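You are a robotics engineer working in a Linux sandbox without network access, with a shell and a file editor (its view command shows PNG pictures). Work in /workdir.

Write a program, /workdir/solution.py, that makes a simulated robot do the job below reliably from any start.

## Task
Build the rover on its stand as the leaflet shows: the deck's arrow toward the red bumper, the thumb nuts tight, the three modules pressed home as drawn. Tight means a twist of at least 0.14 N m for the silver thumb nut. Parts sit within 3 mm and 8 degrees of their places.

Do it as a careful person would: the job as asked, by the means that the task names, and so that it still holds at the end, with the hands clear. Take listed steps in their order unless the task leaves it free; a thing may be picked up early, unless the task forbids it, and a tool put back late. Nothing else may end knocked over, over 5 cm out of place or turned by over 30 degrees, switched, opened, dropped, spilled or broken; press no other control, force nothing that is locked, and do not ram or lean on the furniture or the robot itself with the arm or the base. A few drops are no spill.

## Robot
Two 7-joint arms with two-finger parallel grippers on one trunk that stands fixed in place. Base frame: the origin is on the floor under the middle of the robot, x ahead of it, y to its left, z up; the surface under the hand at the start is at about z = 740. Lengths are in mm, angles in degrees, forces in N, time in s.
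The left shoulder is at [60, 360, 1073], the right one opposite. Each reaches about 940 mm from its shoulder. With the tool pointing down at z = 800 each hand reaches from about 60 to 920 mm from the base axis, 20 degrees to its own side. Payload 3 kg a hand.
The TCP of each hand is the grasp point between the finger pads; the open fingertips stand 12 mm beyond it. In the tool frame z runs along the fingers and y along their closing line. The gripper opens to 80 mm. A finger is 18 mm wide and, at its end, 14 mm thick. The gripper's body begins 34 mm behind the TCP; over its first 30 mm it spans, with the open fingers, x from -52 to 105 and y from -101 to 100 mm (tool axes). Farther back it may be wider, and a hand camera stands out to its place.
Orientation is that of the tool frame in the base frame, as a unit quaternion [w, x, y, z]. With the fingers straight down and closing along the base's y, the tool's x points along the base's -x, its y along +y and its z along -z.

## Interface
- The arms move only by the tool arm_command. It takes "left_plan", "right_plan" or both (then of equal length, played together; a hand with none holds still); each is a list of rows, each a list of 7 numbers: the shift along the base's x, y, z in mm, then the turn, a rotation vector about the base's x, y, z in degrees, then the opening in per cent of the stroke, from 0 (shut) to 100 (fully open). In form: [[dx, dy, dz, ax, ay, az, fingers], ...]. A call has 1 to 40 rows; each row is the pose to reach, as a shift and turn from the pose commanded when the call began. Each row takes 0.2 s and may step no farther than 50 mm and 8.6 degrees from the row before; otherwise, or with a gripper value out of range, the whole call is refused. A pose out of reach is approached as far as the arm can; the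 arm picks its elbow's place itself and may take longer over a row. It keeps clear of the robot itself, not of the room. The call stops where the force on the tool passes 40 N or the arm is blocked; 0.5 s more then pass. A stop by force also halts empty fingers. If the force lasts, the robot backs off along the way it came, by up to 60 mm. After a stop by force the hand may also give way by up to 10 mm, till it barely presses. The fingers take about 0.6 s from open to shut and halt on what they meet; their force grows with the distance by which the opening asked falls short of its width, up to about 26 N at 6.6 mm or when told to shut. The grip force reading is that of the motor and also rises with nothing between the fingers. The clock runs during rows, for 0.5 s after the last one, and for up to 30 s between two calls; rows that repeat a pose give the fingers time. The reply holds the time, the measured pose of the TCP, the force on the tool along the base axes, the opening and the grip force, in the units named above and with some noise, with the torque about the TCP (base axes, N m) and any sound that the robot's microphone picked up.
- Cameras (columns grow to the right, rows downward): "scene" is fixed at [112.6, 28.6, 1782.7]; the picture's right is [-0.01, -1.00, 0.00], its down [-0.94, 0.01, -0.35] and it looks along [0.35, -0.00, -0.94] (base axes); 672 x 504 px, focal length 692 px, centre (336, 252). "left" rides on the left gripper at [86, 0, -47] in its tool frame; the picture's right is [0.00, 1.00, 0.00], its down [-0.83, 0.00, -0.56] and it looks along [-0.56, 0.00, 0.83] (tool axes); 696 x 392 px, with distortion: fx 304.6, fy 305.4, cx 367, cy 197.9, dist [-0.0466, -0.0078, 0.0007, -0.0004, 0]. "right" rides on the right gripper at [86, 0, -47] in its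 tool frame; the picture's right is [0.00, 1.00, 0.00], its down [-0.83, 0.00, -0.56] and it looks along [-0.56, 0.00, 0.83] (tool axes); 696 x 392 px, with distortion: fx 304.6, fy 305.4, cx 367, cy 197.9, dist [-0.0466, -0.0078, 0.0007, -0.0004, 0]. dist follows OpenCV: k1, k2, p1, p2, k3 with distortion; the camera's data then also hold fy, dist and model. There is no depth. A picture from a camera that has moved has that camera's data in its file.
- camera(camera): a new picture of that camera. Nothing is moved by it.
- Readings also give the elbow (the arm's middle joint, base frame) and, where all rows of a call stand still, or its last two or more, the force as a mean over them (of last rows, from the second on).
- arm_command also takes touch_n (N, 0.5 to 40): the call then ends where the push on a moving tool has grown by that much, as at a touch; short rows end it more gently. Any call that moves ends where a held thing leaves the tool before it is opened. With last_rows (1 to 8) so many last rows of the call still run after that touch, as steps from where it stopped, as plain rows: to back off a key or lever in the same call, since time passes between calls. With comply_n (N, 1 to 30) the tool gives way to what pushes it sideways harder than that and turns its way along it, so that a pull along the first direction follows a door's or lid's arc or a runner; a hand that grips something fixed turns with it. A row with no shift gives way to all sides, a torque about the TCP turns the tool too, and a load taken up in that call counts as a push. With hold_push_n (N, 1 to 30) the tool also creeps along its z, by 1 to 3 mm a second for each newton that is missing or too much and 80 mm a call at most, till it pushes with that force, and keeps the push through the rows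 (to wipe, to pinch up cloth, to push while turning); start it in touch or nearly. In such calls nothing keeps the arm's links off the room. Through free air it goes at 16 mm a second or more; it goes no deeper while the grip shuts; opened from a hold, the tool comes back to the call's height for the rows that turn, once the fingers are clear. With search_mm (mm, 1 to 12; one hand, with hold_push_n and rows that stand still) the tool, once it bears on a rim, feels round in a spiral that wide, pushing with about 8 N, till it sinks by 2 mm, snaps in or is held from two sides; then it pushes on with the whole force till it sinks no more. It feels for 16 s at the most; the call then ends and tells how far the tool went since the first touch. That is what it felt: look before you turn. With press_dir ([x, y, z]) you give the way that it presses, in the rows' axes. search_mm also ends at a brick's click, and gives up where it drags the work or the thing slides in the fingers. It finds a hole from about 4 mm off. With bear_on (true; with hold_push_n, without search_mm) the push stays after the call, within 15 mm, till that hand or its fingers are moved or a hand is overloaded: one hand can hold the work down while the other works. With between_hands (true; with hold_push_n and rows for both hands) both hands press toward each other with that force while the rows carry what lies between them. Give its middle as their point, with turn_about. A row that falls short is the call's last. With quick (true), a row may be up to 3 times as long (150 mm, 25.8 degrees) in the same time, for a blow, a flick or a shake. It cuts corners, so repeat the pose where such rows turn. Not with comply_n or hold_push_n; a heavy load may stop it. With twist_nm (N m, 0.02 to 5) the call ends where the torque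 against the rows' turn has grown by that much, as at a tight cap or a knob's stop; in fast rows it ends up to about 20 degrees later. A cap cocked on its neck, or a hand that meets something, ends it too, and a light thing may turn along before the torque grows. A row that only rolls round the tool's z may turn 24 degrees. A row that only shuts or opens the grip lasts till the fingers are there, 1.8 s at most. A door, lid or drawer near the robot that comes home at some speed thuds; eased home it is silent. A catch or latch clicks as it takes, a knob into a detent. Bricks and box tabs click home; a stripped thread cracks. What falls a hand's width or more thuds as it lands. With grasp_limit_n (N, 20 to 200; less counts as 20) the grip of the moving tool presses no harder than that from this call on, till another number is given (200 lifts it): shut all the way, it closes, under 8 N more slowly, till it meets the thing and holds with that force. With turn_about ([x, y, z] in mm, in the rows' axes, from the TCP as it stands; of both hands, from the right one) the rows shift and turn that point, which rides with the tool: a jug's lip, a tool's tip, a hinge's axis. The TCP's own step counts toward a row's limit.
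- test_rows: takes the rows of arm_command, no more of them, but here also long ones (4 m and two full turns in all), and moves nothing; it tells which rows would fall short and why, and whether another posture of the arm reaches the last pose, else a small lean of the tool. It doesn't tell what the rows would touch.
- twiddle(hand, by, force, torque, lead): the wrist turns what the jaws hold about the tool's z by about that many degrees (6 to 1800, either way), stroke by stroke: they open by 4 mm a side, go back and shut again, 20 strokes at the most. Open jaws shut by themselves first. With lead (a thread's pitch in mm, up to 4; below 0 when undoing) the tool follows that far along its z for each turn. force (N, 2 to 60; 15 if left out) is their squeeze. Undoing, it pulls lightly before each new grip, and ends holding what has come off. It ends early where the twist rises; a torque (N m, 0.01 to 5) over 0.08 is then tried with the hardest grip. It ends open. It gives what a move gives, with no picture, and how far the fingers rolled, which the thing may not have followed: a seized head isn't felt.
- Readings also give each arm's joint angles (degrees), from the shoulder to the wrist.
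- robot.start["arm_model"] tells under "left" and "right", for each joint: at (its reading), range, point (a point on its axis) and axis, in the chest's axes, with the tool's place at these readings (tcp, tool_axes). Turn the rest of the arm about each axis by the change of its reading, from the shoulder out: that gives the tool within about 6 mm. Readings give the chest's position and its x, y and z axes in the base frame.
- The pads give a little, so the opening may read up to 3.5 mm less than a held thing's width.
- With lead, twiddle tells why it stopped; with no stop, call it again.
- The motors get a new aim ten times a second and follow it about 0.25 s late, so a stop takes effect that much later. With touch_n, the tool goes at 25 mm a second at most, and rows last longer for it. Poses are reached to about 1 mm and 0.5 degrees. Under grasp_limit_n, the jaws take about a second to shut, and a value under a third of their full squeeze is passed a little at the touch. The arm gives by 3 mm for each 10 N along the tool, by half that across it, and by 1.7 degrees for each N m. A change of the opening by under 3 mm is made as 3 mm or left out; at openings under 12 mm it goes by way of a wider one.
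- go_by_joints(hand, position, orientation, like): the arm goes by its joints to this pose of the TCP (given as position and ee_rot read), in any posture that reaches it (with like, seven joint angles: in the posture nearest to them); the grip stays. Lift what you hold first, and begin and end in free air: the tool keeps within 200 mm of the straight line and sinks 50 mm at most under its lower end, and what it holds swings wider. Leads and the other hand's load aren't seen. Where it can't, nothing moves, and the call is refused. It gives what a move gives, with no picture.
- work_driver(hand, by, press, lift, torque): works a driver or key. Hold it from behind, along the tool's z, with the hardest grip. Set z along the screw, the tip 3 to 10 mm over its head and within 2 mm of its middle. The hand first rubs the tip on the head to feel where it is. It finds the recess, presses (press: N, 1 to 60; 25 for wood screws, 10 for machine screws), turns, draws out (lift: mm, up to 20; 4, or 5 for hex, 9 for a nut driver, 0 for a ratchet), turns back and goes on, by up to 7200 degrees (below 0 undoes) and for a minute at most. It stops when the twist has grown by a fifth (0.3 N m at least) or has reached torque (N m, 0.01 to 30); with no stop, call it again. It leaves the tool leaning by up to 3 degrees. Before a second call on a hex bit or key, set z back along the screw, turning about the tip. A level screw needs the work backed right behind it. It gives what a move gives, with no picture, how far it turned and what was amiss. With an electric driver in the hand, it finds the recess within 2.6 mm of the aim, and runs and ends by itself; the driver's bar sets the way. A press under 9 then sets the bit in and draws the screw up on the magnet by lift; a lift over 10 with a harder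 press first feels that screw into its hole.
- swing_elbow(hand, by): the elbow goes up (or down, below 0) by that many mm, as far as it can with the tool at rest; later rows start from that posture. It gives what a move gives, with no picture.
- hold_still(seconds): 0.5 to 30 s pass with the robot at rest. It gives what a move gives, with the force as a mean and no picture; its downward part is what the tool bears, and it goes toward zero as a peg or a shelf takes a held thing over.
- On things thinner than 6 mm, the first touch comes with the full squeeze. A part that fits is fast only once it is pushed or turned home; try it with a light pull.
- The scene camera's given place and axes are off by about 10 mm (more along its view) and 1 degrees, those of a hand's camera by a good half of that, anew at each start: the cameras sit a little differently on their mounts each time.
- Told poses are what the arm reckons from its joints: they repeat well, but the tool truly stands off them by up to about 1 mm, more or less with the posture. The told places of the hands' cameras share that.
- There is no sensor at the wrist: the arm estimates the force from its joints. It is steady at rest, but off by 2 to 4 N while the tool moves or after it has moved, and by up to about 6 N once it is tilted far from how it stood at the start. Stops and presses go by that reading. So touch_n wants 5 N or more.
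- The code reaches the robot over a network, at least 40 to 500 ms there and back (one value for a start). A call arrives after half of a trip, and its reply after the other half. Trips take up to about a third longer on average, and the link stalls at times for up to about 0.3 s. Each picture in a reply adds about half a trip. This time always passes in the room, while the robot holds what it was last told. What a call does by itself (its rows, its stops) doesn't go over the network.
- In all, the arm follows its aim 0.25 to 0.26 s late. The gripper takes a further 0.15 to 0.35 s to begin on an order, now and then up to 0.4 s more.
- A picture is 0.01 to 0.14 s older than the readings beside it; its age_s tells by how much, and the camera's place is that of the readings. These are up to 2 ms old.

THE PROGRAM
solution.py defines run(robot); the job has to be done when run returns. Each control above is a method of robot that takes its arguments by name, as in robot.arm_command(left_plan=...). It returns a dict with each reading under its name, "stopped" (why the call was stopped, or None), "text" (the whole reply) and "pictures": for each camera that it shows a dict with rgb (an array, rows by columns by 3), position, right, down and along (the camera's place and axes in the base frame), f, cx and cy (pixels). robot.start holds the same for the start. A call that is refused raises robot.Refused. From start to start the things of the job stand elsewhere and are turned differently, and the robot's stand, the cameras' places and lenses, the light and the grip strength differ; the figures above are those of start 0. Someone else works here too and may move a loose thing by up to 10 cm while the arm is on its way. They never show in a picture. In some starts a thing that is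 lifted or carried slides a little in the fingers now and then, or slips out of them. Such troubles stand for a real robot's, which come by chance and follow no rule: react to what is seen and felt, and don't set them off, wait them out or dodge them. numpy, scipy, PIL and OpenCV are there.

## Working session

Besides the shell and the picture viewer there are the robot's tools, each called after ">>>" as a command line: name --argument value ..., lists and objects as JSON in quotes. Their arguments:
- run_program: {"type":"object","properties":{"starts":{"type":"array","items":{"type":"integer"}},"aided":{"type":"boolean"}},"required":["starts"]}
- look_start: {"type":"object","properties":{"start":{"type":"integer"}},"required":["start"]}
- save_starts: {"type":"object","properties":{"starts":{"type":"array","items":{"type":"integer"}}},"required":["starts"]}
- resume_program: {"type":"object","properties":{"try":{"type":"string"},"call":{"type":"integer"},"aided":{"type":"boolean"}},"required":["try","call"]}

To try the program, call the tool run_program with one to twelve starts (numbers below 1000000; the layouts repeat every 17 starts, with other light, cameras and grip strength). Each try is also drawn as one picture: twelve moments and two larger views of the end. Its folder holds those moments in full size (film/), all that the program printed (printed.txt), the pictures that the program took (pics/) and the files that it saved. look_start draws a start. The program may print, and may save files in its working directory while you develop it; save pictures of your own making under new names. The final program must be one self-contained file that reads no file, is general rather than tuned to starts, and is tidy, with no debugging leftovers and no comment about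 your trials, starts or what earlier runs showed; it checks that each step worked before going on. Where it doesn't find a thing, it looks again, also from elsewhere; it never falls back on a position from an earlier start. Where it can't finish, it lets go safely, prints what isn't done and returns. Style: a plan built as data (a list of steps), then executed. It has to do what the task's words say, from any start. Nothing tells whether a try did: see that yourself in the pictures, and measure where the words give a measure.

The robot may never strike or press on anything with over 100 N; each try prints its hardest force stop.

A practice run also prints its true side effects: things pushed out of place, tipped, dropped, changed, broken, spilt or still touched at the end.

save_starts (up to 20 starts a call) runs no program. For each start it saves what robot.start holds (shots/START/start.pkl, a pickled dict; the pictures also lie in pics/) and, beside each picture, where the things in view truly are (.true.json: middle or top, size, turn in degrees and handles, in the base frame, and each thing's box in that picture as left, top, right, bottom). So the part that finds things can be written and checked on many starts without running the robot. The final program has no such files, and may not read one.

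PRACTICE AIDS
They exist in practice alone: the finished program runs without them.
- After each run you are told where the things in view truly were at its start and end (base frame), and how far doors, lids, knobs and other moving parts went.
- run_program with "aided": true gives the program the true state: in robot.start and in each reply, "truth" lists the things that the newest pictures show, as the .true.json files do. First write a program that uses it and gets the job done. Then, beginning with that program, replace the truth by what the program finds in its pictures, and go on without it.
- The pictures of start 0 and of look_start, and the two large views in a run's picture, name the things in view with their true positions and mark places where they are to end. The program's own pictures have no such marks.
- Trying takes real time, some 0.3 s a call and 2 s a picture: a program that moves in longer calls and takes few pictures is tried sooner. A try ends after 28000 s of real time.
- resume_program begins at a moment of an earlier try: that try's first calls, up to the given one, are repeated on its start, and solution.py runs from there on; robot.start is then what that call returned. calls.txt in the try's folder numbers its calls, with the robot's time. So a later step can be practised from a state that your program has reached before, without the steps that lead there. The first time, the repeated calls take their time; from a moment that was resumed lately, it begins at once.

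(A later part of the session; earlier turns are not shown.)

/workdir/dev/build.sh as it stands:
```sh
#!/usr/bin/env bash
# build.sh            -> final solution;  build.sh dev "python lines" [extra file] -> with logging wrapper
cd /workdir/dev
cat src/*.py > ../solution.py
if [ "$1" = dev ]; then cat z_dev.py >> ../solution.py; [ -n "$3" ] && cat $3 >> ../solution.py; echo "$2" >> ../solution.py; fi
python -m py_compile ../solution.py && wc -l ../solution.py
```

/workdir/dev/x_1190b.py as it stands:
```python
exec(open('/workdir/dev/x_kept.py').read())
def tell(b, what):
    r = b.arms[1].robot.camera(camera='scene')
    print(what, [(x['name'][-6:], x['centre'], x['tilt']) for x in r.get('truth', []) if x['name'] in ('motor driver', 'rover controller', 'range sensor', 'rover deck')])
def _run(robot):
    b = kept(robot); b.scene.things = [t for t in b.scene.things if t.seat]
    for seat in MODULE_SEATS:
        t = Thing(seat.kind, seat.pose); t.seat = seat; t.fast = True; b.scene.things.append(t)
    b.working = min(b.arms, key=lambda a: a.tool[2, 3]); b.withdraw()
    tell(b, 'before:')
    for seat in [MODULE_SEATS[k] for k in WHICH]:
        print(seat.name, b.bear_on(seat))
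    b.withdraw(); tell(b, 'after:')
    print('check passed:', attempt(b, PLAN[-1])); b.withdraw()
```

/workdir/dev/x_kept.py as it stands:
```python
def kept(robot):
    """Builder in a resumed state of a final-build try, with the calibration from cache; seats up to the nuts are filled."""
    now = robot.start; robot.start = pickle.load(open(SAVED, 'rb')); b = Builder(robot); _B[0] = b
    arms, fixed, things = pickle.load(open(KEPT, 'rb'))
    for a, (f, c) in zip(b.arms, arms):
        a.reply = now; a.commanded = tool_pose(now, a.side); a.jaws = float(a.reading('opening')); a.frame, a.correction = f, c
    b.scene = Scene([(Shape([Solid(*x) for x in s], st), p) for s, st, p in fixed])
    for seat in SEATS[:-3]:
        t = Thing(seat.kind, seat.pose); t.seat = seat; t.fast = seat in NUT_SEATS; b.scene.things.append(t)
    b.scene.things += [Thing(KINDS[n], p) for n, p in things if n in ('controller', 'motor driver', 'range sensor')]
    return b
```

```bash
cd /workdir/dev; ls ../runs | tail -3; bash build.sh dev 'WHICH=[0,2]; SAVED="/workdir/shots/1192/start.pkl"; KEPT="/workdir/dev/cache/k1192.pkl"' x_1190b.py
```

```text
063_start1190
064_start1190
066_start1190
2647 ../solution.py
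```

>>> resume_program --try "061_start1192" --call 1263 --aided true

```text
start 1192: the program ran to its end; ended at 1969 s after 77 calls; force stops 0; side effects: none; picture: runs/067_start1192/film.png
truly, at the start (base frame, mm): wheel drive middle [288.0, 222.0, 768.0], turned 58.0 degrees; wheel drive middle [422.0, 310.0, 768.0], turned -11.0 degrees; wheel drive middle [352.0, 413.0, 767.0], turned 21.0 degrees; wheel drive middle [547.0, 230.0, 763.0], turned -90.0 degrees; rover battery middle [294.0, 56.0, 757.0], turned 133.0 degrees; deck spacer middle [271.0, -66.0, 760.0], turned -24.0 degrees; deck spacer middle [377.0, -111.0, 760.0], turned 9.0 degrees; deck spacer middle [581.0, -32.0, 752.0], turned -119.0 degrees; deck spacer middle [384.0, -13.0, 760.0], turned -157.0 degrees; rover deck middle [478.0, -223.0, 781.0], turned -90.0 degrees; silver thumb nut middle [535.0, 22.0, 754.0], turned -54.0 degrees; silver thumb nut middle [251.0, 137.0, 750.0], turned 97.0 degrees; silver thumb nut middle [256.0, -140.0, 750.0], turned 95.0 degrees; silver thumb nut middle [300.0, -231.0, 754.0], turned -26.0 degrees; motor driver middle [411.0, -369.0, 750.0], turned 116.0 degrees; rover controller middle [365.0, -218.0, 755.0], turned -144.0 degrees
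truly, at the end (base frame, mm): wheel drive middle [424.0, -52.0, 793.0], turned -90.0 degrees; wheel drive middle [424.0, 116.0, 793.0], turned -90.0 degrees; wheel drive middle [492.0, 116.0, 793.0], turned 90.0 degrees; wheel drive middle [492.0, -52.0, 793.0], turned 90.0 degrees; deck spacer middle [422.0, 72.0, 794.0], turned -14.0 degrees; deck spacer middle [422.0, -8.0, 794.0], turned 78.0 degrees; rover deck middle [459.0, 33.0, 827.0], turned -90.0 degrees; silver thumb nut middle [494.0, -8.0, 815.0], turned -126.0 degrees; silver thumb nut middle [422.0, -8.0, 815.0], turned 40.0 degrees; silver thumb nut middle [422.0, 72.0, 815.0], turned 128.0 degrees; silver thumb nut middle [494.0, 72.0, 815.0], turned -113.0 degrees; motor driver middle [459.0, 111.0, 820.0], turned -90.0 degrees; rover controller middle [459.0, -48.0, 817.0], turned -90.0 degrees; range sensor middle [459.0, 31.0, 856.0], turned -90.0 degrees
before: [('r deck', [458.0, 32.0, 827.0], 0), ('driver', [458.0, 110.0, 820.0], 1), ('roller', [459.0, -48.0, 818.0], 2), ('sensor', [458.0, 30.0, 856.0], 4)]
controller (False, np.True_, np.float64(-2.141492112402034))
range sensor (False, np.True_, np.float64(-1.2416261681440801))
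after: [('r deck', [459.0, 33.0, 827.0], 0), ('driver', [459.0, 111.0, 820.0], 1), ('roller', [459.0, -48.0, 817.0], 3), ('sensor', [459.0, 31.0, 856.0], 0)]
check passed: True
```

```bash
cd /workdir/dev; bash build.sh; python lint.py; rm -rf src_068; cp -r src src_068; md5sum ../solution.py; cat src_068/*.py | md5sum; grep -n "open(\|pickle\|truth\|/workdir" ../solution.py; diff <(cat src_061/*.py) ../solution.py | grep -c '^[<>]'
```

```text
2539 ../solution.py

b0f7b2d32a540d33a53a75df58d8e390  ../solution.py
b0f7b2d32a540d33a53a75df58d8e390  -
35
```

>>> run_program --starts '[1360,1361,1363,1364,1365,1367,1369,1370,1372,1373,1375,1376]'

```text
start 1360: the program did not end by itself; ended at 92 s after 80 calls; force stops 0; side effects: none; picture: runs/068_start1360/film.png
truly, at the start (base frame, mm): wheel drive middle [543.0, 297.0, 768.0], turned -74.0 degrees; wheel drive middle [450.0, 284.0, 768.0], turned -122.0 degrees; wheel drive middle [660.0, 140.0, 763.0], turned -35.0 degrees; wheel drive middle [426.0, 184.0, 768.0], turned 38.0 degrees; rover battery middle [467.0, 25.0, 757.0], turned -18.0 degrees; deck spacer middle [371.0, -132.0, 760.0], turned -82.0 degrees; deck spacer middle [627.0, -137.0, 760.0], turned -90.0 degrees; deck spacer middle [478.0, -243.0, 760.0], turned -12.0 degrees; deck spacer middle [693.0, -418.0, 752.0], turned 34.0 degrees; rover deck middle [578.0, -323.0, 781.0], turned -90.0 degrees; silver thumb nut middle [352.0, 109.0, 750.0], turned 91.0 degrees; silver thumb nut middle [405.0, -285.0, 754.0], turned -3.0 degrees; silver thumb nut middle [427.0, -137.0, 754.0], turned -80.0 degrees; silver thumb nut middle [500.0, -105.0, 754.0], turned 88.0 degrees; motor driver middle [494.0, -294.0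, 757.0], turned 31.0 degrees; rover controller middle [483.0, -177.0, 754.0], turned -7.0 degrees
truly, at the end (base frame, mm): wheel drive middle [543.0, 297.0, 768.0], turned -74.0 degrees; wheel drive middle [450.0, 284.0, 768.0], turned -122.0 degrees; wheel drive middle [660.0, 140.0, 763.0], turned -35.0 degrees; wheel drive middle [426.0, 184.0, 768.0], turned 38.0 degrees; rover battery middle [467.0, 25.0, 757.0], turned -18.0 degrees; deck spacer middle [371.0, -132.0, 760.0], turned -82.0 degrees; deck spacer middle [627.0, -137.0, 760.0], turned -90.0 degrees; deck spacer middle [478.0, -243.0, 760.0], turned -12.0 degrees; deck spacer middle [693.0, -418.0, 752.0], turned 34.0 degrees; rover deck middle [578.0, -323.0, 781.0], turned -90.0 degrees; silver thumb nut middle [352.0, 109.0, 750.0], turned 91.0 degrees; silver thumb nut middle [405.0, -285.0, 754.0], turned -3.0 degrees; silver thumb nut middle [427.0, -137.0, 754.0], turned -80.0 degrees; silver thumb nut middle [500.0, -105.0, 754.0], turned 88.0 degrees; motor driver middle [494.0, -294.0, 757.0], turned 31.0 degrees; rover controller middle [483.0, -177.0, 754.0], turned -7.0 degrees

start 1361: the program ran to its end; ended at 1917 s after 1159 calls; force stops 0; side effects: none; picture: runs/068_start1361/film.png
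truly, at the start (base frame, mm): wheel drive middle [355.0, 272.0, 781.0], turned -90.0 degrees; wheel drive middle [301.0, 444.0, 768.0], turned 50.0 degrees; wheel drive middle [402.0, 384.0, 768.0], turned 32.0 degrees; wheel drive middle [538.0, 383.0, 768.0], turned 176.0 degrees; rover battery middle [369.0, 139.0, 757.0], turned -163.0 degrees; deck spacer middle [273.0, -15.0, 760.0], turned 30.0 degrees; deck spacer middle [404.0, -242.0, 760.0], turned -59.0 degrees; deck spacer middle [400.0, -100.0, 760.0], turned -116.0 degrees; deck spacer middle [393.0, -296.0, 760.0], turned 68.0 degrees; rover deck middle [478.0, -173.0, 781.0], turned -90.0 degrees; silver thumb nut middle [291.0, -69.0, 754.0], turned 15.0 degrees; silver thumb nut middle [257.0, 83.0, 750.0], turned 58.0 degrees; silver thumb nut middle [255.0, 201.0, 748.0], turned 147.0 degrees; silver thumb nut middle [255.0, -233.0, 748.0], turned -149.0 degrees; motor driver middle [334.0, -143.0, 758.0], turned -79.0 degrees; rover controller middle [331.0, -7.0, 754.0], turned -24.0 degrees
truly, at the end (base frame, mm): wheel drive middle [491.0, 167.0, 793.0], turned 90.0 degrees; wheel drive middle [423.0, -1.0, 793.0], turned -91.0 degrees; wheel drive middle [423.0, 167.0, 793.0], turned -90.0 degrees; wheel drive middle [491.0, -1.0, 793.0], turned 90.0 degrees; rover deck middle [457.0, 82.0, 827.0], turned -90.0 degrees; silver thumb nut middle [493.0, 123.0, 815.0], turned -113.0 degrees; silver thumb nut middle [493.0, 43.0, 815.0], turned -67.0 degrees; silver thumb nut middle [421.0, 123.0, 815.0], turned -56.0 degrees; silver thumb nut middle [421.0, 43.0, 815.0], turned 12.0 degrees; motor driver middle [458.0, 160.0, 821.0], turned -90.0 degrees; rover controller middle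 [457.0, 2.0, 818.0], turned -90.0 degrees; range sensor middle [457.0, 81.0, 856.0], turned -89.0 degrees
The rover is built.

start 1363: the program ran to its end; ended at 2835 s after 1439 calls; force stops 0; side effects: none; picture: runs/068_start1363/film.png
truly, at the start (base frame, mm): wheel drive middle [555.0, 222.0, 781.0], turned -91.0 degrees; wheel drive middle [536.0, 398.0, 768.0], turned -26.0 degrees; wheel drive middle [616.0, 205.0, 773.0], turned 145.0 degrees; wheel drive middle [650.0, 357.0, 768.0], turned -161.0 degrees; rover battery middle [749.0, 265.0, 757.0], turned 57.0 degrees; deck spacer middle [468.0, 168.0, 760.0], turned -83.0 degrees; deck spacer middle [531.0, -244.0, 760.0], turned 66.0 degrees; deck spacer middle [546.0, -298.0, 760.0], turned 132.0 degrees; deck spacer middle [756.0, -20.0, 746.0], turned -84.0 degrees; rover deck middle [678.0, -223.0, 781.0], turned -90.0 degrees; silver thumb nut middle [594.0, 5.0, 754.0], turned -16.0 degrees; silver thumb nut middle [555.0, -2.0, 754.0], turned -9.0 degrees; silver thumb nut middle [451.0, -309.0, 750.0], turned -88.0 degrees; silver thumb nut middle [465.0, 92.0, 754.0], turned 42.0 degrees; motor driver middle [740.0, -85.0, 758.0], turned 109.0 degrees; rover controller middle [536.0, -413.0, 746.0], turned 118.0 degrees
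truly, at the end (base frame, mm): wheel drive middle [691.0, 116.0, 793.0], turned 90.0 degrees; wheel drive middle [624.0, 116.0, 793.0], turned -89.0 degrees; wheel drive middle [625.0, -52.0, 793.0], turned -90.0 degrees; wheel drive middle [693.0, -51.0, 793.0], turned 90.0 degrees; rover battery middle [658.0, 32.0, 792.0], turned -90.0 degrees; deck spacer middle [694.0, 72.0, 794.0], turned -96.0 degrees; deck spacer middle [622.0, 72.0, 794.0], turned 91.0 degrees; deck spacer middle [622.0, -8.0, 794.0], turned -143.0 degrees; rover deck middle [658.0, 33.0, 827.0], turned -90.0 degrees; silver thumb nut middle [622.0, 72.0, 815.0], turned -117.0 degrees; silver thumb nut middle [694.0, 73.0, 815.0], turned -39.0 degrees; silver thumb nut middle [622.0, -8.0, 815.0], turned 33.0 degrees; silver thumb nut middle [694.0, -7.0, 815.0], turned -130.0 degrees; motor driver middle [658.0, 111.0, 821.0], turned -89.0 degrees; rover controller middle [659.0, -47.0, 817.0], turned -90.0 degrees; range sensor middle [658.0, 32.0, 856.0], turned -90.0 degrees
place the front right wheel drive: the left hand didn't get all the way (stopped in row 3 (left hand): the held thing left the tool; the commanded pose is now the measured one)
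place the front left thumb nut: the right hand didn't get all the way (stopped in row 5 (right hand): the held thing left the tool; the commanded pose is now the measured one)
place the front left thumb nut: the thumb nut isn't where it was
place the range sensor: the range sensor lies otherwise than it seemed
place the range sensor: the right hand didn't get all the way (stopped in row 5 (right hand): the held thing left the tool; the commanded pose is now the measured one)
The rover is built.

start 1364: the program ran to its end; ended at 2379 s after 1286 calls; force stops 0; side effects: none; picture: runs/068_start1364/film.png
truly, at the start (base frame, mm): wheel drive middle [365.0, 252.0, 768.0], turned -5.0 degrees; wheel drive middle [339.0, 338.0, 768.0], turned 81.0 degrees; wheel drive middle [617.0, 409.0, 763.0], turned -69.0 degrees; wheel drive middle [535.0, 313.0, 771.0], turned 76.0 degrees; rover battery middle [409.0, 128.0, 757.0], turned -46.0 degrees; deck spacer middle [359.0, -20.0, 760.0], turned 176.0 degrees; deck spacer middle [426.0, -169.0, 760.0], turned 53.0 degrees; deck spacer middle [605.0, -27.0, 746.0], turned 93.0 degrees; deck spacer middle [389.0, -186.0, 760.0], turned -161.0 degrees; rover deck middle [528.0, -173.0, 781.0], turned -90.0 degrees; silver thumb nut middle [307.0, 106.0, 750.0], turned -90.0 degrees; silver thumb nut middle [302.0, -19.0, 750.0], turned -90.0 degrees; silver thumb nut middle [306.0, -103.0, 749.0], turned -92.0 degrees; silver thumb nut middle [342.0, -233.0, 754.0], turned -131.0 degrees; motor driver middle [408.0, -237.0, 757.0], turned -60.0 degrees; rover controller middle [388.0, -373.0, 746.0], turned 176.0 degrees
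truly, at the end (base frame, mm): wheel drive middle [473.0, 165.0, 793.0], turned -89.0 degrees; wheel drive middle [474.0, -3.0, 793.0], turned -89.0 degrees; wheel drive middle [542.0, -2.0, 793.0], turned 91.0 degrees; wheel drive middle [541.0, 166.0, 793.0], turned 90.0 degrees; deck spacer middle [472.0, 41.0, 794.0], turned 8.0 degrees; rover deck middle [508.0, 81.0, 827.0], turned -90.0 degrees; silver thumb nut middle [543.0, 122.0, 815.0], turned -99.0 degrees; silver thumb nut middle [472.0, 41.0, 815.0], turned -36.0 degrees; silver thumb nut middle [544.0, 42.0, 815.0], turned 21.0 degrees; silver thumb nut middle [471.0, 121.0, 815.0], turned -112.0 degrees; motor driver middle [508.0, 159.0, 821.0], turned -90.0 degrees; rover controller middle [508.0, 1.0, 817.0], turned -90.0 degrees; range sensor middle [508.0, 80.0, 856.0], turned -90.0 degrees
make room round the chassis: the jaws missed the spacer
make room round the chassis: the left hand didn't get all the way (stopped (left hand): the held thing left the tool; the commanded pose is now the measured one)
The rover is built.

start 1365: the program ran to its end; ended at 2389 s after 1124 calls; force stops 0; side effects: none; picture: runs/068_start1365/film.png
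truly, at the start (base frame, mm): wheel drive middle [573.0, 289.0, 768.0], turned 59.0 degrees; wheel drive middle [469.0, 164.0, 768.0], turned 134.0 degrees; wheel drive middle [510.0, 34.0, 768.0], turned -141.0 degrees; wheel drive middle [721.0, 130.0, 763.0], turned -77.0 degrees; rover battery middle [430.0, -58.0, 757.0], turned -73.0 degrees; deck spacer middle [420.0, -177.0, 760.0], turned 1.0 degrees; deck spacer middle [504.0, -330.0, 760.0], turned -33.0 degrees; deck spacer middle [527.0, -247.0, 760.0], turned 69.0 degrees; deck spacer middle [626.0, -447.0, 760.0], turned -179.0 degrees; rover deck middle [628.0, -323.0, 781.0], turned -90.0 degrees; silver thumb nut middle [401.0, 151.0, 750.0], turned -86.0 degrees; silver thumb nut middle [417.0, -125.0, 754.0], turned -113.0 degrees; silver thumb nut middle [466.0, -279.0, 754.0], turned -13.0 degrees; silver thumb nut middle [414.0, 106.0, 754.0], turned -169.0 degrees; motor driver middle [555.0, -298.0, 757.0], turned 19.0 degrees; rover controller middle [730.0, -189.0, 746.0], turned -129.0 degrees
truly, at the end (base frame, mm): wheel drive middle [642.0, -151.0, 793.0], turned 91.0 degrees; wheel drive middle [642.0, 16.0, 793.0], turned 90.0 degrees; wheel drive middle [574.0, 16.0, 793.0], turned -90.0 degrees; wheel drive middle [574.0, -151.0, 793.0], turned -90.0 degrees; rover battery middle [608.0, -68.0, 792.0], turned 90.0 degrees; deck spacer middle [571.0, -27.0, 794.0], turned 136.0 degrees; deck spacer middle [644.0, -27.0, 794.0], turned -148.0 degrees; deck spacer middle [572.0, -108.0, 794.0], turned -29.0 degrees; rover deck middle [608.0, -67.0, 827.0], turned -90.0 degrees; silver thumb nut middle [572.0, -107.0, 815.0], turned -37.0 degrees; silver thumb nut middle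 [644.0, -27.0, 815.0], turned 165.0 degrees; silver thumb nut middle [644.0, -107.0, 815.0], turned -137.0 degrees; silver thumb nut middle [572.0, -27.0, 815.0], turned 36.0 degrees; motor driver middle [607.0, 11.0, 820.0], turned -90.0 degrees; rover controller middle [609.0, -147.0, 817.0], turned -90.0 degrees; range sensor middle [608.0, -69.0, 856.0], turned -90.0 degrees
The rover is built.

start 1367: the program ran to its end; ended at 1695 s after 1137 calls; force stops 0; side effects: none; picture: runs/068_start1367/film.png
truly, at the start (base frame, mm): wheel drive middle [555.0, 222.0, 781.0], turned -90.0 degrees; wheel drive middle [679.0, 395.0, 768.0], turned -109.0 degrees; wheel drive middle [756.0, 198.0, 763.0], turned -88.0 degrees; wheel drive middle [484.0, 349.0, 768.0], turned 90.0 degrees; rover battery middle [484.0, 154.0, 757.0], turned 96.0 degrees; deck spacer middle [488.0, -124.0, 760.0], turned 168.0 degrees; deck spacer middle [762.0, -34.0, 752.0], turned 128.0 degrees; deck spacer middle [601.0, -145.0, 760.0], turned -83.0 degrees; deck spacer middle [728.0, -57.0, 760.0], turned 93.0 degrees; rover deck middle [678.0, -223.0, 781.0], turned -90.0 degrees; silver thumb nut middle [476.0, -70.0, 754.0], turned -63.0 degrees; silver thumb nut middle [481.0, 9.0, 754.0], turned -170.0 degrees; silver thumb nut middle [715.0, 7.0, 754.0], turned -66.0 degrees; silver thumb nut middle [473.0, -270.0, 754.0], turned 151.0 degrees; motor driver middle [574.0, -90.0, 758.0], turned -160.0 degrees; rover controller middle [596.0, -250.0, 754.0], turned -179.0 degrees
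truly, at the end (base frame, mm): wheel drive middle [692.0, 117.0, 793.0], turned 90.0 degrees; wheel drive middle [692.0, -51.0, 793.0], turned 90.0 degrees; wheel drive middle [624.0, -51.0, 793.0], turned -90.0 degrees; wheel drive middle [624.0, 117.0, 793.0], turned -90.0 degrees; deck spacer middle [622.0, 73.0, 794.0], turned 12.0 degrees; rover deck middle [658.0, 33.0, 827.0], turned -90.0 degrees; silver thumb nut middle [694.0, -7.0, 815.0], turned 108.0 degrees; silver thumb nut middle [694.0, 73.0, 815.0], turned -171.0 degrees; silver thumb nut middle [622.0, 73.0, 815.0], turned 125.0 degrees; silver thumb nut middle [622.0, -7.0, 815.0], turned 107.0 degrees; motor driver middle [658.0, 111.0, 821.0], turned -90.0 degrees; rover controller middle [658.0, -47.0, 817.0], turned -91.0 degrees; range sensor middle [658.0, 32.0, 856.0], turned -90.0 degrees
place the rear left wheel drive: the wheel drive lies otherwise than it seemed
The rover is built.

start 1369: the program ran to its end; ended at 2076 s after 1148 calls; force stops 0; side effects: none; picture: runs/068_start1369/film.png
truly, at the start (base frame, mm): wheel drive middle [403.0, 203.0, 768.0], turned -93.0 degrees; wheel drive middle [658.0, 217.0, 763.0], turned -42.0 degrees; wheel drive middle [574.0, 183.0, 773.0], turned -99.0 degrees; wheel drive middle [521.0, 407.0, 768.0], turned 9.0 degrees; rover battery middle [398.0, 104.0, 757.0], turned -26.0 degrees; deck spacer middle [364.0, -170.0, 760.0], turned -138.0 degrees; deck spacer middle [489.0, -46.0, 760.0], turned 30.0 degrees; deck spacer middle [437.0, -210.0, 760.0], turned 59.0 degrees; deck spacer middle [433.0, -145.0, 760.0], turned -158.0 degrees; rover deck middle [578.0, -223.0, 781.0], turned -90.0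 degrees; silver thumb nut middle [620.0, 16.0, 754.0], turned -76.0 degrees; silver thumb nut middle [355.0, -271.0, 748.0], turned -90.0 degrees; silver thumb nut middle [357.0, -40.0, 750.0], turned 153.0 degrees; silver thumb nut middle [357.0, -312.0, 750.0], turned 93.0 degrees; motor driver middle [498.0, -177.0, 758.0], turned 30.0 degrees; rover controller middle [464.0, -253.0, 758.0], turned -90.0 degrees
truly, at the end (base frame, mm): wheel drive middle [592.0, 116.0, 793.0], turned 90.0 degrees; wheel drive middle [524.0, 116.0, 793.0], turned -90.0 degrees; wheel drive middle [525.0, -52.0, 793.0], turned -90.0 degrees; wheel drive middle [592.0, -52.0, 793.0], turned 90.0 degrees; deck spacer middle [522.0, -8.0, 794.0], turned 71.0 degrees; deck spacer middle [522.0, 71.0, 794.0], turned 120.0 degrees; rover deck middle [558.0, 31.0, 827.0], turned -90.0 degrees; silver thumb nut middle [594.0, 72.0, 815.0], turned 171.0 degrees; silver thumb nut middle [522.0, 72.0, 815.0], turned 54.0 degrees; silver thumb nut middle [594.0, -8.0, 815.0], turned 121.0 degrees; silver thumb nut middle [522.0, -8.0, 815.0], turned 48.0 degrees; motor driver middle [557.0, 109.0, 820.0], turned -90.0 degrees; rover controller middle [559.0, -49.0, 817.0], turned -90.0 degrees; range sensor middle [558.0, 30.0, 856.0], turned -90.0 degrees
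The rover is built.

start 1370: the program ran to its end; ended at 1718 s after 1122 calls; force stops 0; side effects: none; picture: runs/068_start1370/film.png
truly, at the start (base frame, mm): wheel drive middle [379.0, 148.0, 768.0], turned 77.0 degrees; wheel drive middle [687.0, 156.0, 765.0], turned -62.0 degrees; wheel drive middle [558.0, 133.0, 768.0], turned -110.0 degrees; wheel drive middle [646.0, 323.0, 763.0], turned -74.0 degrees; rover battery middle [446.0, 12.0, 757.0], turned -78.0 degrees; deck spacer middle [373.0, 42.0, 760.0], turned -154.0 degrees; deck spacer middle [634.0, -114.0, 760.0], turned 69.0 degrees; deck spacer middle [501.0, -202.0, 760.0], turned -169.0 degrees; deck spacer middle [736.0, -297.0, 752.0], turned 60.0 degrees; rover deck middle [578.0, -273.0, 781.0], turned -90.0 degrees; silver thumb nut middle [351.0, -21.0, 750.0], turned 69.0 degrees; silver thumb nut middle [405.0, -301.0, 754.0], turned 150.0 degrees; silver thumb nut middle [355.0, -143.0, 748.0], turned -67.0 degrees; silver thumb nut middle [418.0, -86.0, 754.0], turned 146.0 degrees; motor driver middle [495.0, -452.0, 750.0], turned -18.0 degrees; rover controller middle [507.0, -270.0, 754.0], turned 168.0 degrees
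truly, at the end (base frame, mm): wheel drive middle [592.0, -102.0, 793.0], turned 90.0 degrees; wheel drive middle [524.0, -102.0, 793.0], turned -90.0 degrees; wheel drive middle [592.0, 66.0, 793.0], turned 90.0 degrees; wheel drive middle [525.0, 66.0, 793.0], turned -90.0 degrees; deck spacer middle [522.0, 22.0, 794.0], turned -112.0 degrees; deck spacer middle [522.0, -58.0, 794.0], turned -7.0 degrees; rover deck middle [558.0, -17.0, 827.0], turned -90.0 degrees; silver thumb nut middle [522.0, -58.0, 815.0], turned -169.0 degrees; silver thumb nut middle [522.0, 22.0, 815.0], turned -90.0 degrees; silver thumb nut middle [594.0, -58.0, 815.0], turned -25.0 degrees; silver thumb nut middle [594.0, 22.0, 815.0], turned 153.0 degrees; motor driver middle [558.0, 61.0, 821.0], turned -90.0 degrees; rover controller middle [559.0, -97.0, 817.0], turned -89.0 degrees; range sensor middle [558.0, -20.0, 856.0], turned -90.0 degrees
The rover is built.

start 1372: the program ran to its end; ended at 2415 s after 1255 calls; force stops 0; side effects: none; picture: runs/068_start1372/film.png
truly, at the start (base frame, mm): wheel drive middle [419.0, 30.0, 768.0], turned 109.0 degrees; wheel drive middle [538.0, 214.0, 780.0], turned -104.0 degrees; wheel drive middle [587.0, 87.0, 774.0], turned -76.0 degrees; wheel drive middle [630.0, 229.0, 768.0], turned 176.0 degrees; rover battery middle [650.0, 129.0, 756.0], turned -166.0 degrees; deck spacer middle [658.0, -99.0, 746.0], turned -93.0 degrees; deck spacer middle [641.0, -169.0, 760.0], turned 170.0 degrees; deck spacer middle [655.0, -371.0, 746.0], turned -92.0 degrees; deck spacer middle [677.0, -130.0, 752.0], turned -87.0 degrees; rover deck middle [578.0, -323.0, 781.0], turned -90.0 degrees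; silver thumb nut middle [376.0, -157.0, 754.0], turned 129.0 degrees; silver thumb nut middle [352.0, 127.0, 750.0], turned 97.0 degrees; silver thumb nut middle [364.0, -336.0, 754.0], turned 12.0 degrees; silver thumb nut middle [366.0, -374.0, 754.0], turned 177.0 degrees; motor driver middle [463.0, -476.0, 750.0], turned -13.0 degrees; rover controller middle [487.0, -224.0, 754.0], turned -108.0 degrees
truly, at the end (base frame, mm): wheel drive middle [592.0, 17.0, 793.0], turned 90.0 degrees; wheel drive middle [592.0, -151.0, 793.0], turned 90.0 degrees; wheel drive middle [524.0, -151.0, 793.0], turned -90.0 degrees; wheel drive middle [524.0, 16.0, 793.0], turned -90.0 degrees; deck spacer middle [522.0, -28.0, 794.0], turned 115.0 degrees; deck spacer middle [522.0, -108.0, 794.0], turned 172.0 degrees; rover deck middle [558.0, -68.0, 827.0], turned -90.0 degrees; silver thumb nut middle [594.0, -27.0, 815.0], turned 45.0 degrees; silver thumb nut middle [522.0, -108.0, 815.0], turned -103.0 degrees; silver thumb nut middle [594.0, -107.0, 815.0], turned -152.0 degrees; silver thumb nut middle [522.0, -28.0, 815.0], turned 96.0 degrees; motor driver middle [558.0, 10.0, 821.0], turned -90.0 degrees; rover controller middle [559.0, -148.0, 817.0], turned -90.0 degrees; range sensor middle [558.0, -70.0, 856.0], turned -90.0 degrees
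place the front right spacer: the right hand didn't get all the way (stopped in row 5 (right hand): the held thing left the tool; the commanded pose is now the measured one)
The rover is built.

start 1373: the program ran to its end; ended at 1878 s after 1219 calls; force stops 0; side effects: none; picture: runs/068_start1373/film.png
truly, at the start (base frame, mm): wheel drive middle [586.0, 91.0, 765.0], turned 79.0 degrees; wheel drive middle [376.0, 195.0, 768.0], turned -119.0 degrees; wheel drive middle [383.0, 86.0, 779.0], turned -132.0 degrees; wheel drive middle [607.0, 197.0, 763.0], turned -84.0 degrees; rover battery middle [333.0, -66.0, 757.0], turned -1.0 degrees; deck spacer middle [318.0, -231.0, 760.0], turned -110.0 degrees; deck spacer middle [625.0, -184.0, 752.0], turned 121.0 degrees; deck spacer middle [435.0, -486.0, 760.0], turned 32.0 degrees; deck spacer middle [385.0, -231.0, 760.0], turned -58.0 degrees; rover deck middle [528.0, -373.0, 781.0], turned -90.0 degrees; silver thumb nut middle [325.0, -143.0, 754.0], turned -155.0 degrees; silver thumb nut middle [351.0, -347.0, 754.0], turned 68.0 degrees; silver thumb nut middle [444.0, -111.0, 754.0], turned -114.0 degrees; silver thumb nut middle [338.0, -471.0, 754.0], turned 86.0 degrees; motor driver middle [627.0, -389.0, 750.0], turned 33.0 degrees; rover controller middle [481.0, -573.0, 746.0], turned -58.0 degrees
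truly, at the end (base frame, mm): wheel drive middle [543.0, -34.0, 793.0], turned 90.0 degrees; wheel drive middle [474.0, -202.0, 793.0], turned -90.0 degrees; wheel drive middle [542.0, -202.0, 793.0], turned 90.0 degrees; wheel drive middle [475.0, -34.0, 793.0], turned -90.0 degrees; rover battery middle [509.0, -118.0, 792.0], turned -90.0 degrees; deck spacer middle [472.0, -78.0, 794.0], turned -133.0 degrees; deck spacer middle [544.0, -78.0, 794.0], turned -160.0 degrees; deck spacer middle [472.0, -158.0, 794.0], turned -65.0 degrees; deck spacer middle [544.0, -157.0, 794.0], turned 17.0 degrees; rover deck middle [509.0, -117.0, 827.0], turned -90.0 degrees; silver thumb nut middle [544.0, -78.0, 815.0], turned 163.0 degrees; silver thumb nut middle [472.0, -78.0, 815.0], turned 156.0 degrees; silver thumb nut middle [544.0, -158.0, 815.0], turned -92.0 degrees; silver thumb nut middle [472.0, -158.0, 815.0], turned -25.0 degrees; motor driver middle [509.0, -39.0, 820.0], turned -90.0 degrees; rover controller middle [509.0, -197.0, 817.0], turned -90.0 degrees
The rover is built.

start 1375: the program ran to its end; ended at 1779 s after 1249 calls; force stops 0; side effects: none; picture: runs/068_start1375/film.png
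truly, at the start (base frame, mm): wheel drive middle [331.0, 145.0, 768.0], turned 131.0 degrees; wheel drive middle [483.0, 296.0, 768.0], turned 20.0 degrees; wheel drive middle [608.0, 299.0, 763.0], turned -85.0 degrees; wheel drive middle [523.0, 395.0, 768.0], turned -15.0 degrees; rover battery middle [330.0, 302.0, 757.0], turned 150.0 degrees; deck spacer middle [319.0, 87.0, 760.0], turned 3.0 degrees; deck spacer middle [447.0, -130.0, 760.0], turned 144.0 degrees; deck spacer middle [381.0, -113.0, 760.0], turned 163.0 degrees; deck spacer middle [624.0, -128.0, 752.0], turned 71.0 degrees; rover deck middle [528.0, -223.0, 781.0], turned -90.0 degrees; silver thumb nut middle [378.0, 7.0, 754.0], turned -128.0 degrees; silver thumb nut middle [599.0, 28.0, 750.0], turned -94.0 degrees; silver thumb nut middle [325.0, -234.0, 754.0], turned -44.0 degrees; silver thumb nut middle [317.0, 12.0, 754.0], turned -16.0 degrees; motor driver middle [416.0, -43.0, 758.0], turned 81.0 degrees; rover controller middle [410.0, -228.0, 755.0], turned -140.0 degrees
truly, at the end (base frame, mm): wheel drive middle [541.0, 116.0, 793.0], turned 90.0 degrees; wheel drive middle [474.0, 116.0, 793.0], turned -90.0 degrees; wheel drive middle [474.0, -52.0, 793.0], turned -90.0 degrees; wheel drive middle [542.0, -52.0, 793.0], turned 90.0 degrees; deck spacer middle [472.0, 72.0, 794.0], turned 18.0 degrees; deck spacer middle [472.0, -8.0, 794.0], turned -16.0 degrees; rover deck middle [508.0, 32.0, 827.0], turned -90.0 degrees; silver thumb nut middle [544.0, 72.0, 815.0], turned -170.0 degrees; silver thumb nut middle [472.0, -8.0, 815.0], turned 122.0 degrees; silver thumb nut middle [472.0, 72.0, 815.0], turned -85.0 degrees; silver thumb nut middle [544.0, -8.0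, 815.0], turned -139.0 degrees; motor driver middle [508.0, 110.0, 821.0], turned -90.0 degrees; rover controller middle [509.0, -48.0, 817.0], turned -90.0 degrees; range sensor middle [508.0, 31.0, 856.0], turned -90.0 degrees
press the controller: the controller doesn't sit in its place
The rover is built.

start 1376: the program ran to its end; ended at 1836 s after 1135 calls; force stops 0; side effects: none; picture: runs/068_start1376/film.png
truly, at the start (base frame, mm): wheel drive middle [538.0, 196.0, 773.0], turned -24.0 degrees; wheel drive middle [421.0, 325.0, 768.0], turned -116.0 degrees; wheel drive middle [571.0, 351.0, 768.0], turned 61.0 degrees; wheel drive middle [650.0, 195.0, 765.0], turned 139.0 degrees; rover battery middle [452.0, 84.0, 757.0], turned -178.0 degrees; deck spacer middle [376.0, 210.0, 760.0], turned 8.0 degrees; deck spacer middle [472.0, -202.0, 760.0], turned -179.0 degrees; deck spacer middle [636.0, -71.0, 760.0], turned -62.0 degrees; deck spacer middle [452.0, -398.0, 760.0], turned 89.0 degrees; rover deck middle [578.0, -273.0, 781.0], turned -90.0 degrees; silver thumb nut middle [495.0, -33.0, 754.0], turned 146.0 degrees; silver thumb nut middle [372.0, 34.0, 754.0], turned 69.0 degrees; silver thumb nut middle [377.0, -151.0, 754.0], turned 57.0 degrees; silver thumb nut middle [357.0, -369.0, 750.0], turned 154.0 degrees; motor driver middle [537.0, -430.0, 750.0], turned 114.0 degrees; rover controller middle [649.0, -234.0, 746.0], turned 0.0 degrees
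truly, at the end (base frame, mm): wheel drive middle [524.0, -101.0, 793.0], turned -90.0 degrees; wheel drive middle [524.0, 67.0, 793.0], turned -90.0 degrees; wheel drive middle [592.0, -101.0, 793.0], turned 90.0 degrees; wheel drive middle [592.0, 67.0, 793.0], turned 90.0 degrees; deck spacer middle [522.0, 23.0, 794.0], turned 156.0 degrees; deck spacer middle [522.0, -57.0, 794.0], turned 80.0 degrees; rover deck middle [559.0, -18.0, 827.0], turned -90.0 degrees; silver thumb nut middle [522.0, 23.0, 815.0], turned -133.0 degrees; silver thumb nut middle [594.0, 23.0, 815.0], turned 25.0 degrees; silver thumb nut middle [594.0, -57.0, 815.0], turned -122.0 degrees; silver thumb nut middle [522.0, -57.0, 815.0], turned 139.0 degrees; motor driver middle [559.0, 60.0, 821.0], turned -90.0 degrees; rover controller middle [559.0, -98.0, 817.0], turned -90.0 degrees; range sensor middle [559.0, -20.0, 856.0], turned -90.0 degrees
The rover is built.
```

```bash
cd /workdir; d=runs/068_start1360; ls -la --time-style=full-iso $d $d/pics | cut -c24- | tail -50; cat $d/printed.txt; tail -8 $d/calls.txt; free -m; cat /sys/fs/cgroup/memory.max /sys/fs/cgroup/memory.events /sys/fs/cgroup/memory.peak 2>/dev/null; df -h /workdir /tmp; ps aux --sort=-rss | head -8 | cut -c1-200
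```

```text
t    275 1970-01-01 00:00:00.000000000 +0000 007_right.json
t 375873 1970-01-01 00:00:00.000000000 +0000 007_right.png
t    277 1970-01-01 00:00:00.000000000 +0000 012_right.json
t 374007 1970-01-01 00:00:00.000000000 +0000 012_right.png
t    275 1970-01-01 00:00:00.000000000 +0000 015_right.json
t 356504 1970-01-01 00:00:00.000000000 +0000 015_right.png
t    270 1970-01-01 00:00:00.000000000 +0000 019_right.json
t 345712 1970-01-01 00:00:00.000000000 +0000 019_right.png
t    271 1970-01-01 00:00:00.000000000 +0000 022_right.json
t 356440 1970-01-01 00:00:00.000000000 +0000 022_right.png
t    274 1970-01-01 00:00:00.000000000 +0000 026_right.json
t 360117 1970-01-01 00:00:00.000000000 +0000 026_right.png
t    275 1970-01-01 00:00:00.000000000 +0000 030_right.json
t 399965 1970-01-01 00:00:00.000000000 +0000 030_right.png
t    268 1970-01-01 00:00:00.000000000 +0000 033_right.json
t 365337 1970-01-01 00:00:00.000000000 +0000 033_right.png
t    279 1970-01-01 00:00:00.000000000 +0000 037_right.json
t 358975 1970-01-01 00:00:00.000000000 +0000 037_right.png
t    279 1970-01-01 00:00:00.000000000 +0000 040_right.json
t 366775 1970-01-01 00:00:00.000000000 +0000 040_right.png
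t    277 1970-01-01 00:00:00.000000000 +0000 044_right.json
t 371207 1970-01-01 00:00:00.000000000 +0000 044_right.png
t    276 1970-01-01 00:00:00.000000000 +0000 047_right.json
t 367167 1970-01-01 00:00:00.000000000 +0000 047_right.png
t    275 1970-01-01 00:00:00.000000000 +0000 051_right.json
t 362711 1970-01-01 00:00:00.000000000 +0000 051_right.png
t    273 1970-01-01 00:00:00.000000000 +0000 056_left.json
t 417192 1970-01-01 00:00:00.000000000 +0000 056_left.png
t    272 1970-01-01 00:00:00.000000000 +0000 059_left.json
t 392540 1970-01-01 00:00:00.000000000 +0000 059_left.png
t    271 1970-01-01 00:00:00.000000000 +0000 063_left.json
t 396695 1970-01-01 00:00:00.000000000 +0000 063_left.png
t    272 1970-01-01 00:00:00.000000000 +0000 066_left.json
t 402134 1970-01-01 00:00:00.000000000 +0000 066_left.png
t    273 1970-01-01 00:00:00.000000000 +0000 070_left.json
t 396257 1970-01-01 00:00:00.000000000 +0000 070_left.png
t    274 1970-01-01 00:00:00.000000000 +0000 074_left.json
t 424439 1970-01-01 00:00:00.000000000 +0000 074_left.png
t    277 1970-01-01 00:00:00.000000000 +0000 077_left.json
t 398792 1970-01-01 00:00:00.000000000 +0000 077_left.png
t    277 1970-01-01 00:00:00.000000000 +0000 081_left.json
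t 402935 1970-01-01 00:00:00.000000000 +0000 081_left.png
t    279 1970-01-01 00:00:00.000000000 +0000 084_left.json
t 392349 1970-01-01 00:00:00.000000000 +0000 084_left.png
t    276 1970-01-01 00:00:00.000000000 +0000 088_left.json
t 394120 1970-01-01 00:00:00.000000000 +0000 088_left.png
t    274 1970-01-01 00:00:00.000000000 +0000 092_left.json
t 406947 1970-01-01 00:00:00.000000000 +0000 092_left.png
t    278 1970-01-01 00:00:00.000000000 +0000 095_left.json
t 409730 1970-01-01 00:00:00.000000000 +0000 095_left.png
73 85.2 s hold_still
74 85.2 s camera
75 87.1 s go_by_joints
76 88.2 s hold_still
77 88.2 s camera
78 90.9 s go_by_joints
79 91.9 s hold_still
80 92.0 s camera
               total        used        free      shared  buff/cache   available
Mem:            3984         376        3549          13         309        3608
Swap:              0           0           0
Filesystem      Size  Used Avail Use% Mounted on
/dev/vda        252G   13G   69G  16% /
/dev/vda        252G   13G   69G  16% /
USER       PID %CPU %MEM    VSZ   RSS TTY      STAT START   TIME COMMAND
root         1  0.6  0.3  66372 14084 ?        S<Ll Jan01   5:40 /process_api --firecracker-init --addr 0.0.0.0:2024 --max-ws-buffer-size 32768 --block-local-connections --log-vsock-port 5002 --contro
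agent    29274  0.0  0.1   7112  4236 ?        R    05:08   0:00 ps aux --sort=-rss
agent    29276  0.0  0.0   7696  3376 ?        S    05:08   0:00 cut -c1-200
agent    29275  0.0  0.0   7696  3272 ?        S    05:08   0:00 head -8
agent     4520  0.0  0.0   5876  3052 ?        Ss   Jan01   0:00 bash /dev/fd/3
agent    29262  0.0  0.0   5876  3044 ?        S    05:08   0:00 bash /dev/fd/3
```

```bash
cd /workdir; for d in runs/068_*; do echo $d $(stat -c %y $d/pics/000_scene.png 2>/dev/null | cut -c12-19) $(stat -c %y $d/solution.py | cut -c12-19) $(stat -c %y $d/calls.txt | cut -c12-19) $(sed -n '78,90p' $d/calls.txt | awk '{printf "%s:%s ", $1,$2}'); done; cat dev/src/d_fit.py
```

```text
runs/068_start1360 00:00:00 04:01:50 00:00:00 78:90.9 79:91.9 80:92.0
runs/068_start1361 00:00:00 04:01:38 00:00:00 78:124.9 79:126.1 80:126.3 81:128.0 82:132.3 83:133.6 84:133.8 85:135.9 86:137.7 87:139.7 88:141.3 89:142.4 90:144.1
runs/068_start1363 00:00:00 04:01:38 00:00:00 78:126.9 79:128.4 80:128.8 81:162.9 82:164.5 83:164.9 84:167.5 85:168.9 86:173.9 87:176.4 88:177.8 89:178.2 90:180.9
runs/068_start1364 00:00:00 04:01:38 00:00:00 78:98.0 79:99.1 80:99.3 81:128.2 82:129.4 83:129.6 84:131.9 85:133.1 86:134.2 87:134.4 88:136.7 89:138.4 90:140.3
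runs/068_start1365 00:00:00 04:01:49 00:00:00 78:128.4 79:129.8 80:130.3 81:155.7 82:159.3 83:160.7 84:161.2 85:163.4 86:165.0 87:169.3 88:172.3 89:173.8 90:174.3
runs/068_start1367 00:00:00 04:01:50 00:00:00 78:89.0 79:90.1 80:90.2 81:123.5 82:132.5 83:133.6 84:133.6 85:135.2 86:138.8 87:139.8 88:140.9 89:141.0 90:142.9
runs/068_start1369 00:00:00 04:02:02 00:00:00 78:101.5 79:102.7 80:102.8 81:106.7 82:108.1 83:108.6 84:110.8 85:114.4 86:115.9 87:117.4 88:118.0 89:121.1 90:123.1
runs/068_start1370 00:00:00 04:02:00 00:00:00 78:97.0 79:98.2 80:98.3 81:126.5 82:127.6 83:127.7 84:129.6 85:132.4 86:133.5 87:133.6 88:135.6 89:136.5 90:138.1
runs/068_start1372 00:00:00 04:01:49 00:00:00 78:107.9 79:109.1 80:109.4 81:112.9 82:117.7 83:119.2 84:119.6 85:121.8 86:123.2 87:128.7 88:131.1 89:132.6 90:133.1
runs/068_start1373 00:00:00 04:02:01 00:00:00 78:100.7 79:101.8 80:102.0 81:135.2 82:145.1 83:146.3 84:146.5 85:148.5 86:149.6 87:152.9 88:154.6 89:155.8 90:155.9
runs/068_start1375 00:00:00 04:02:02 00:00:00 78:90.7 79:91.8 80:91.9 81:117.4 82:118.5 83:118.6 84:120.1 85:122.4 86:124.0 87:125.1 88:125.2 89:127.2 90:128.0
runs/068_start1376 00:00:00 04:01:38 00:00:00 78:101.3 79:102.5 80:102.7 81:136.4 82:137.6 83:138.8 84:139.0 85:141.0 86:142.1 87:145.7 88:148.3 89:149.5 90:149.7


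# ---------------------------------------------------------------- fitting shapes to pictures

Match = namedtuple("Match", "view points pixels normals weights")


def match_edges(shape, where, view, others, reach):
    """Pairs a shape's edges with the picture's, up to reach pixels to either side."""
    shown = view.shows(view.project(outward(where, shape.edges[0])))
    index, across, sides = outline(shape, where, view.eye, others, shown)
    if len(index) < 6:
        return None
    points = outward(where, shape.edges[0][index])
    uv = view.project(points)
    along = unit(view.project(points + 0.1 * np.cross(unit(points - view.eye), across)) - uv)
    normals = along[:, ::-1] * (-1, 1)
    normals *= np.sign(np.sum(normals * (view.project(points + 0.1 * across) - uv), 1))[:, None]
    offsets, image = np.arange(-reach - 1.5, reach + 1.6, 0.5), view.balanced
    profile = sum(sample(image, (uv + shift * along)[:, None] + offsets[:, None] * normals[:, None], cv2.INTER_CUBIC)
                  for shift in (-1, 0, 1)) / 3
    rise = (profile[:, 3:] + profile[:, 2:-1] - profile[:, 1:-2] - profile[:, :-3]) / 2
    offsets = (offsets[3:] + offsets[:-3]) / 2
    expected = unit(COLOURS[sides[:, 1]] - COLOURS[sides[:, 0]])
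    rise = np.where(sides.max(1, keepdims=True) > METAL, np.einsum("ndc,nc->nd", rise, expected), length(rise))
    inner = rise[:, 1:-1]
    peaks = inner * (inner >= rise[:, 2:]) * (inner > rise[:, :-2]) * np.exp(-0.85 * (offsets[1:-1] / reach) ** 2)
    rows, best = np.arange(len(uv)), peaks.argmax(1) + 1
    before, top, after = (rise[rows, best + k] for k in (-1, 0, 1))
    shifts = offsets[best] + np.clip(0.25 * (before - after) / np.minimum(before - 2 * top + after, -1e-6), -0.5, 0.5)
    return Match(view, shape.edges[0][index], uv + shifts[:, None] * normals, normals,
                 ramp(top, 4, 24) * (peaks.max(1) > 0))


def edge_misses(matches, where):
    return np.concatenate([np.sum((m.view.project(outward(where, m.points)) - m.pixels) * m.normals, 1)
                           for m in matches])


def fit(shape, start, views, others=(), doubt=(20, 30), reaches=(4, 2.5, 1.5)):
    """Moves a shape till its edges lie on the pictures', trusting start within doubt (mm, degrees).

    Gives the pose and the share of the edges that were found.
    """
    six, share = np.zeros(6), 0.0
    trust = np.diag(2 / np.repeat(doubt, 6 // len(doubt)) ** 2)
    for reach in reaches:
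        matches = [m for view in views if (m := match_edges(shape, stepped(start, six), view, others, reach))]
        if not matches:
            return start, 0.0
        strengths = np.concatenate([m.weights for m in matches])
        misses = edge_misses(matches, stepped(start, six))
        rates = np.array([edge_misses(matches, stepped(start, six + 0.01 * e)) - misses for e in np.eye(6)]) / 0.01
        for scale in np.array([1, 0.6, 0.4, 0.3, 0.3]) * reach:
            weighted = rates * strengths / (1 + (misses / scale) ** 2) ** 2
            change = -np.linalg.solve(weighted @ rates.T + trust, weighted @ misses + trust @ six)
            six, misses = six + change, misses + change @ rates
        share = np.mean(np.sqrt(strengths) * (abs(misses) < 1))
    return stepped(start, six), share
```

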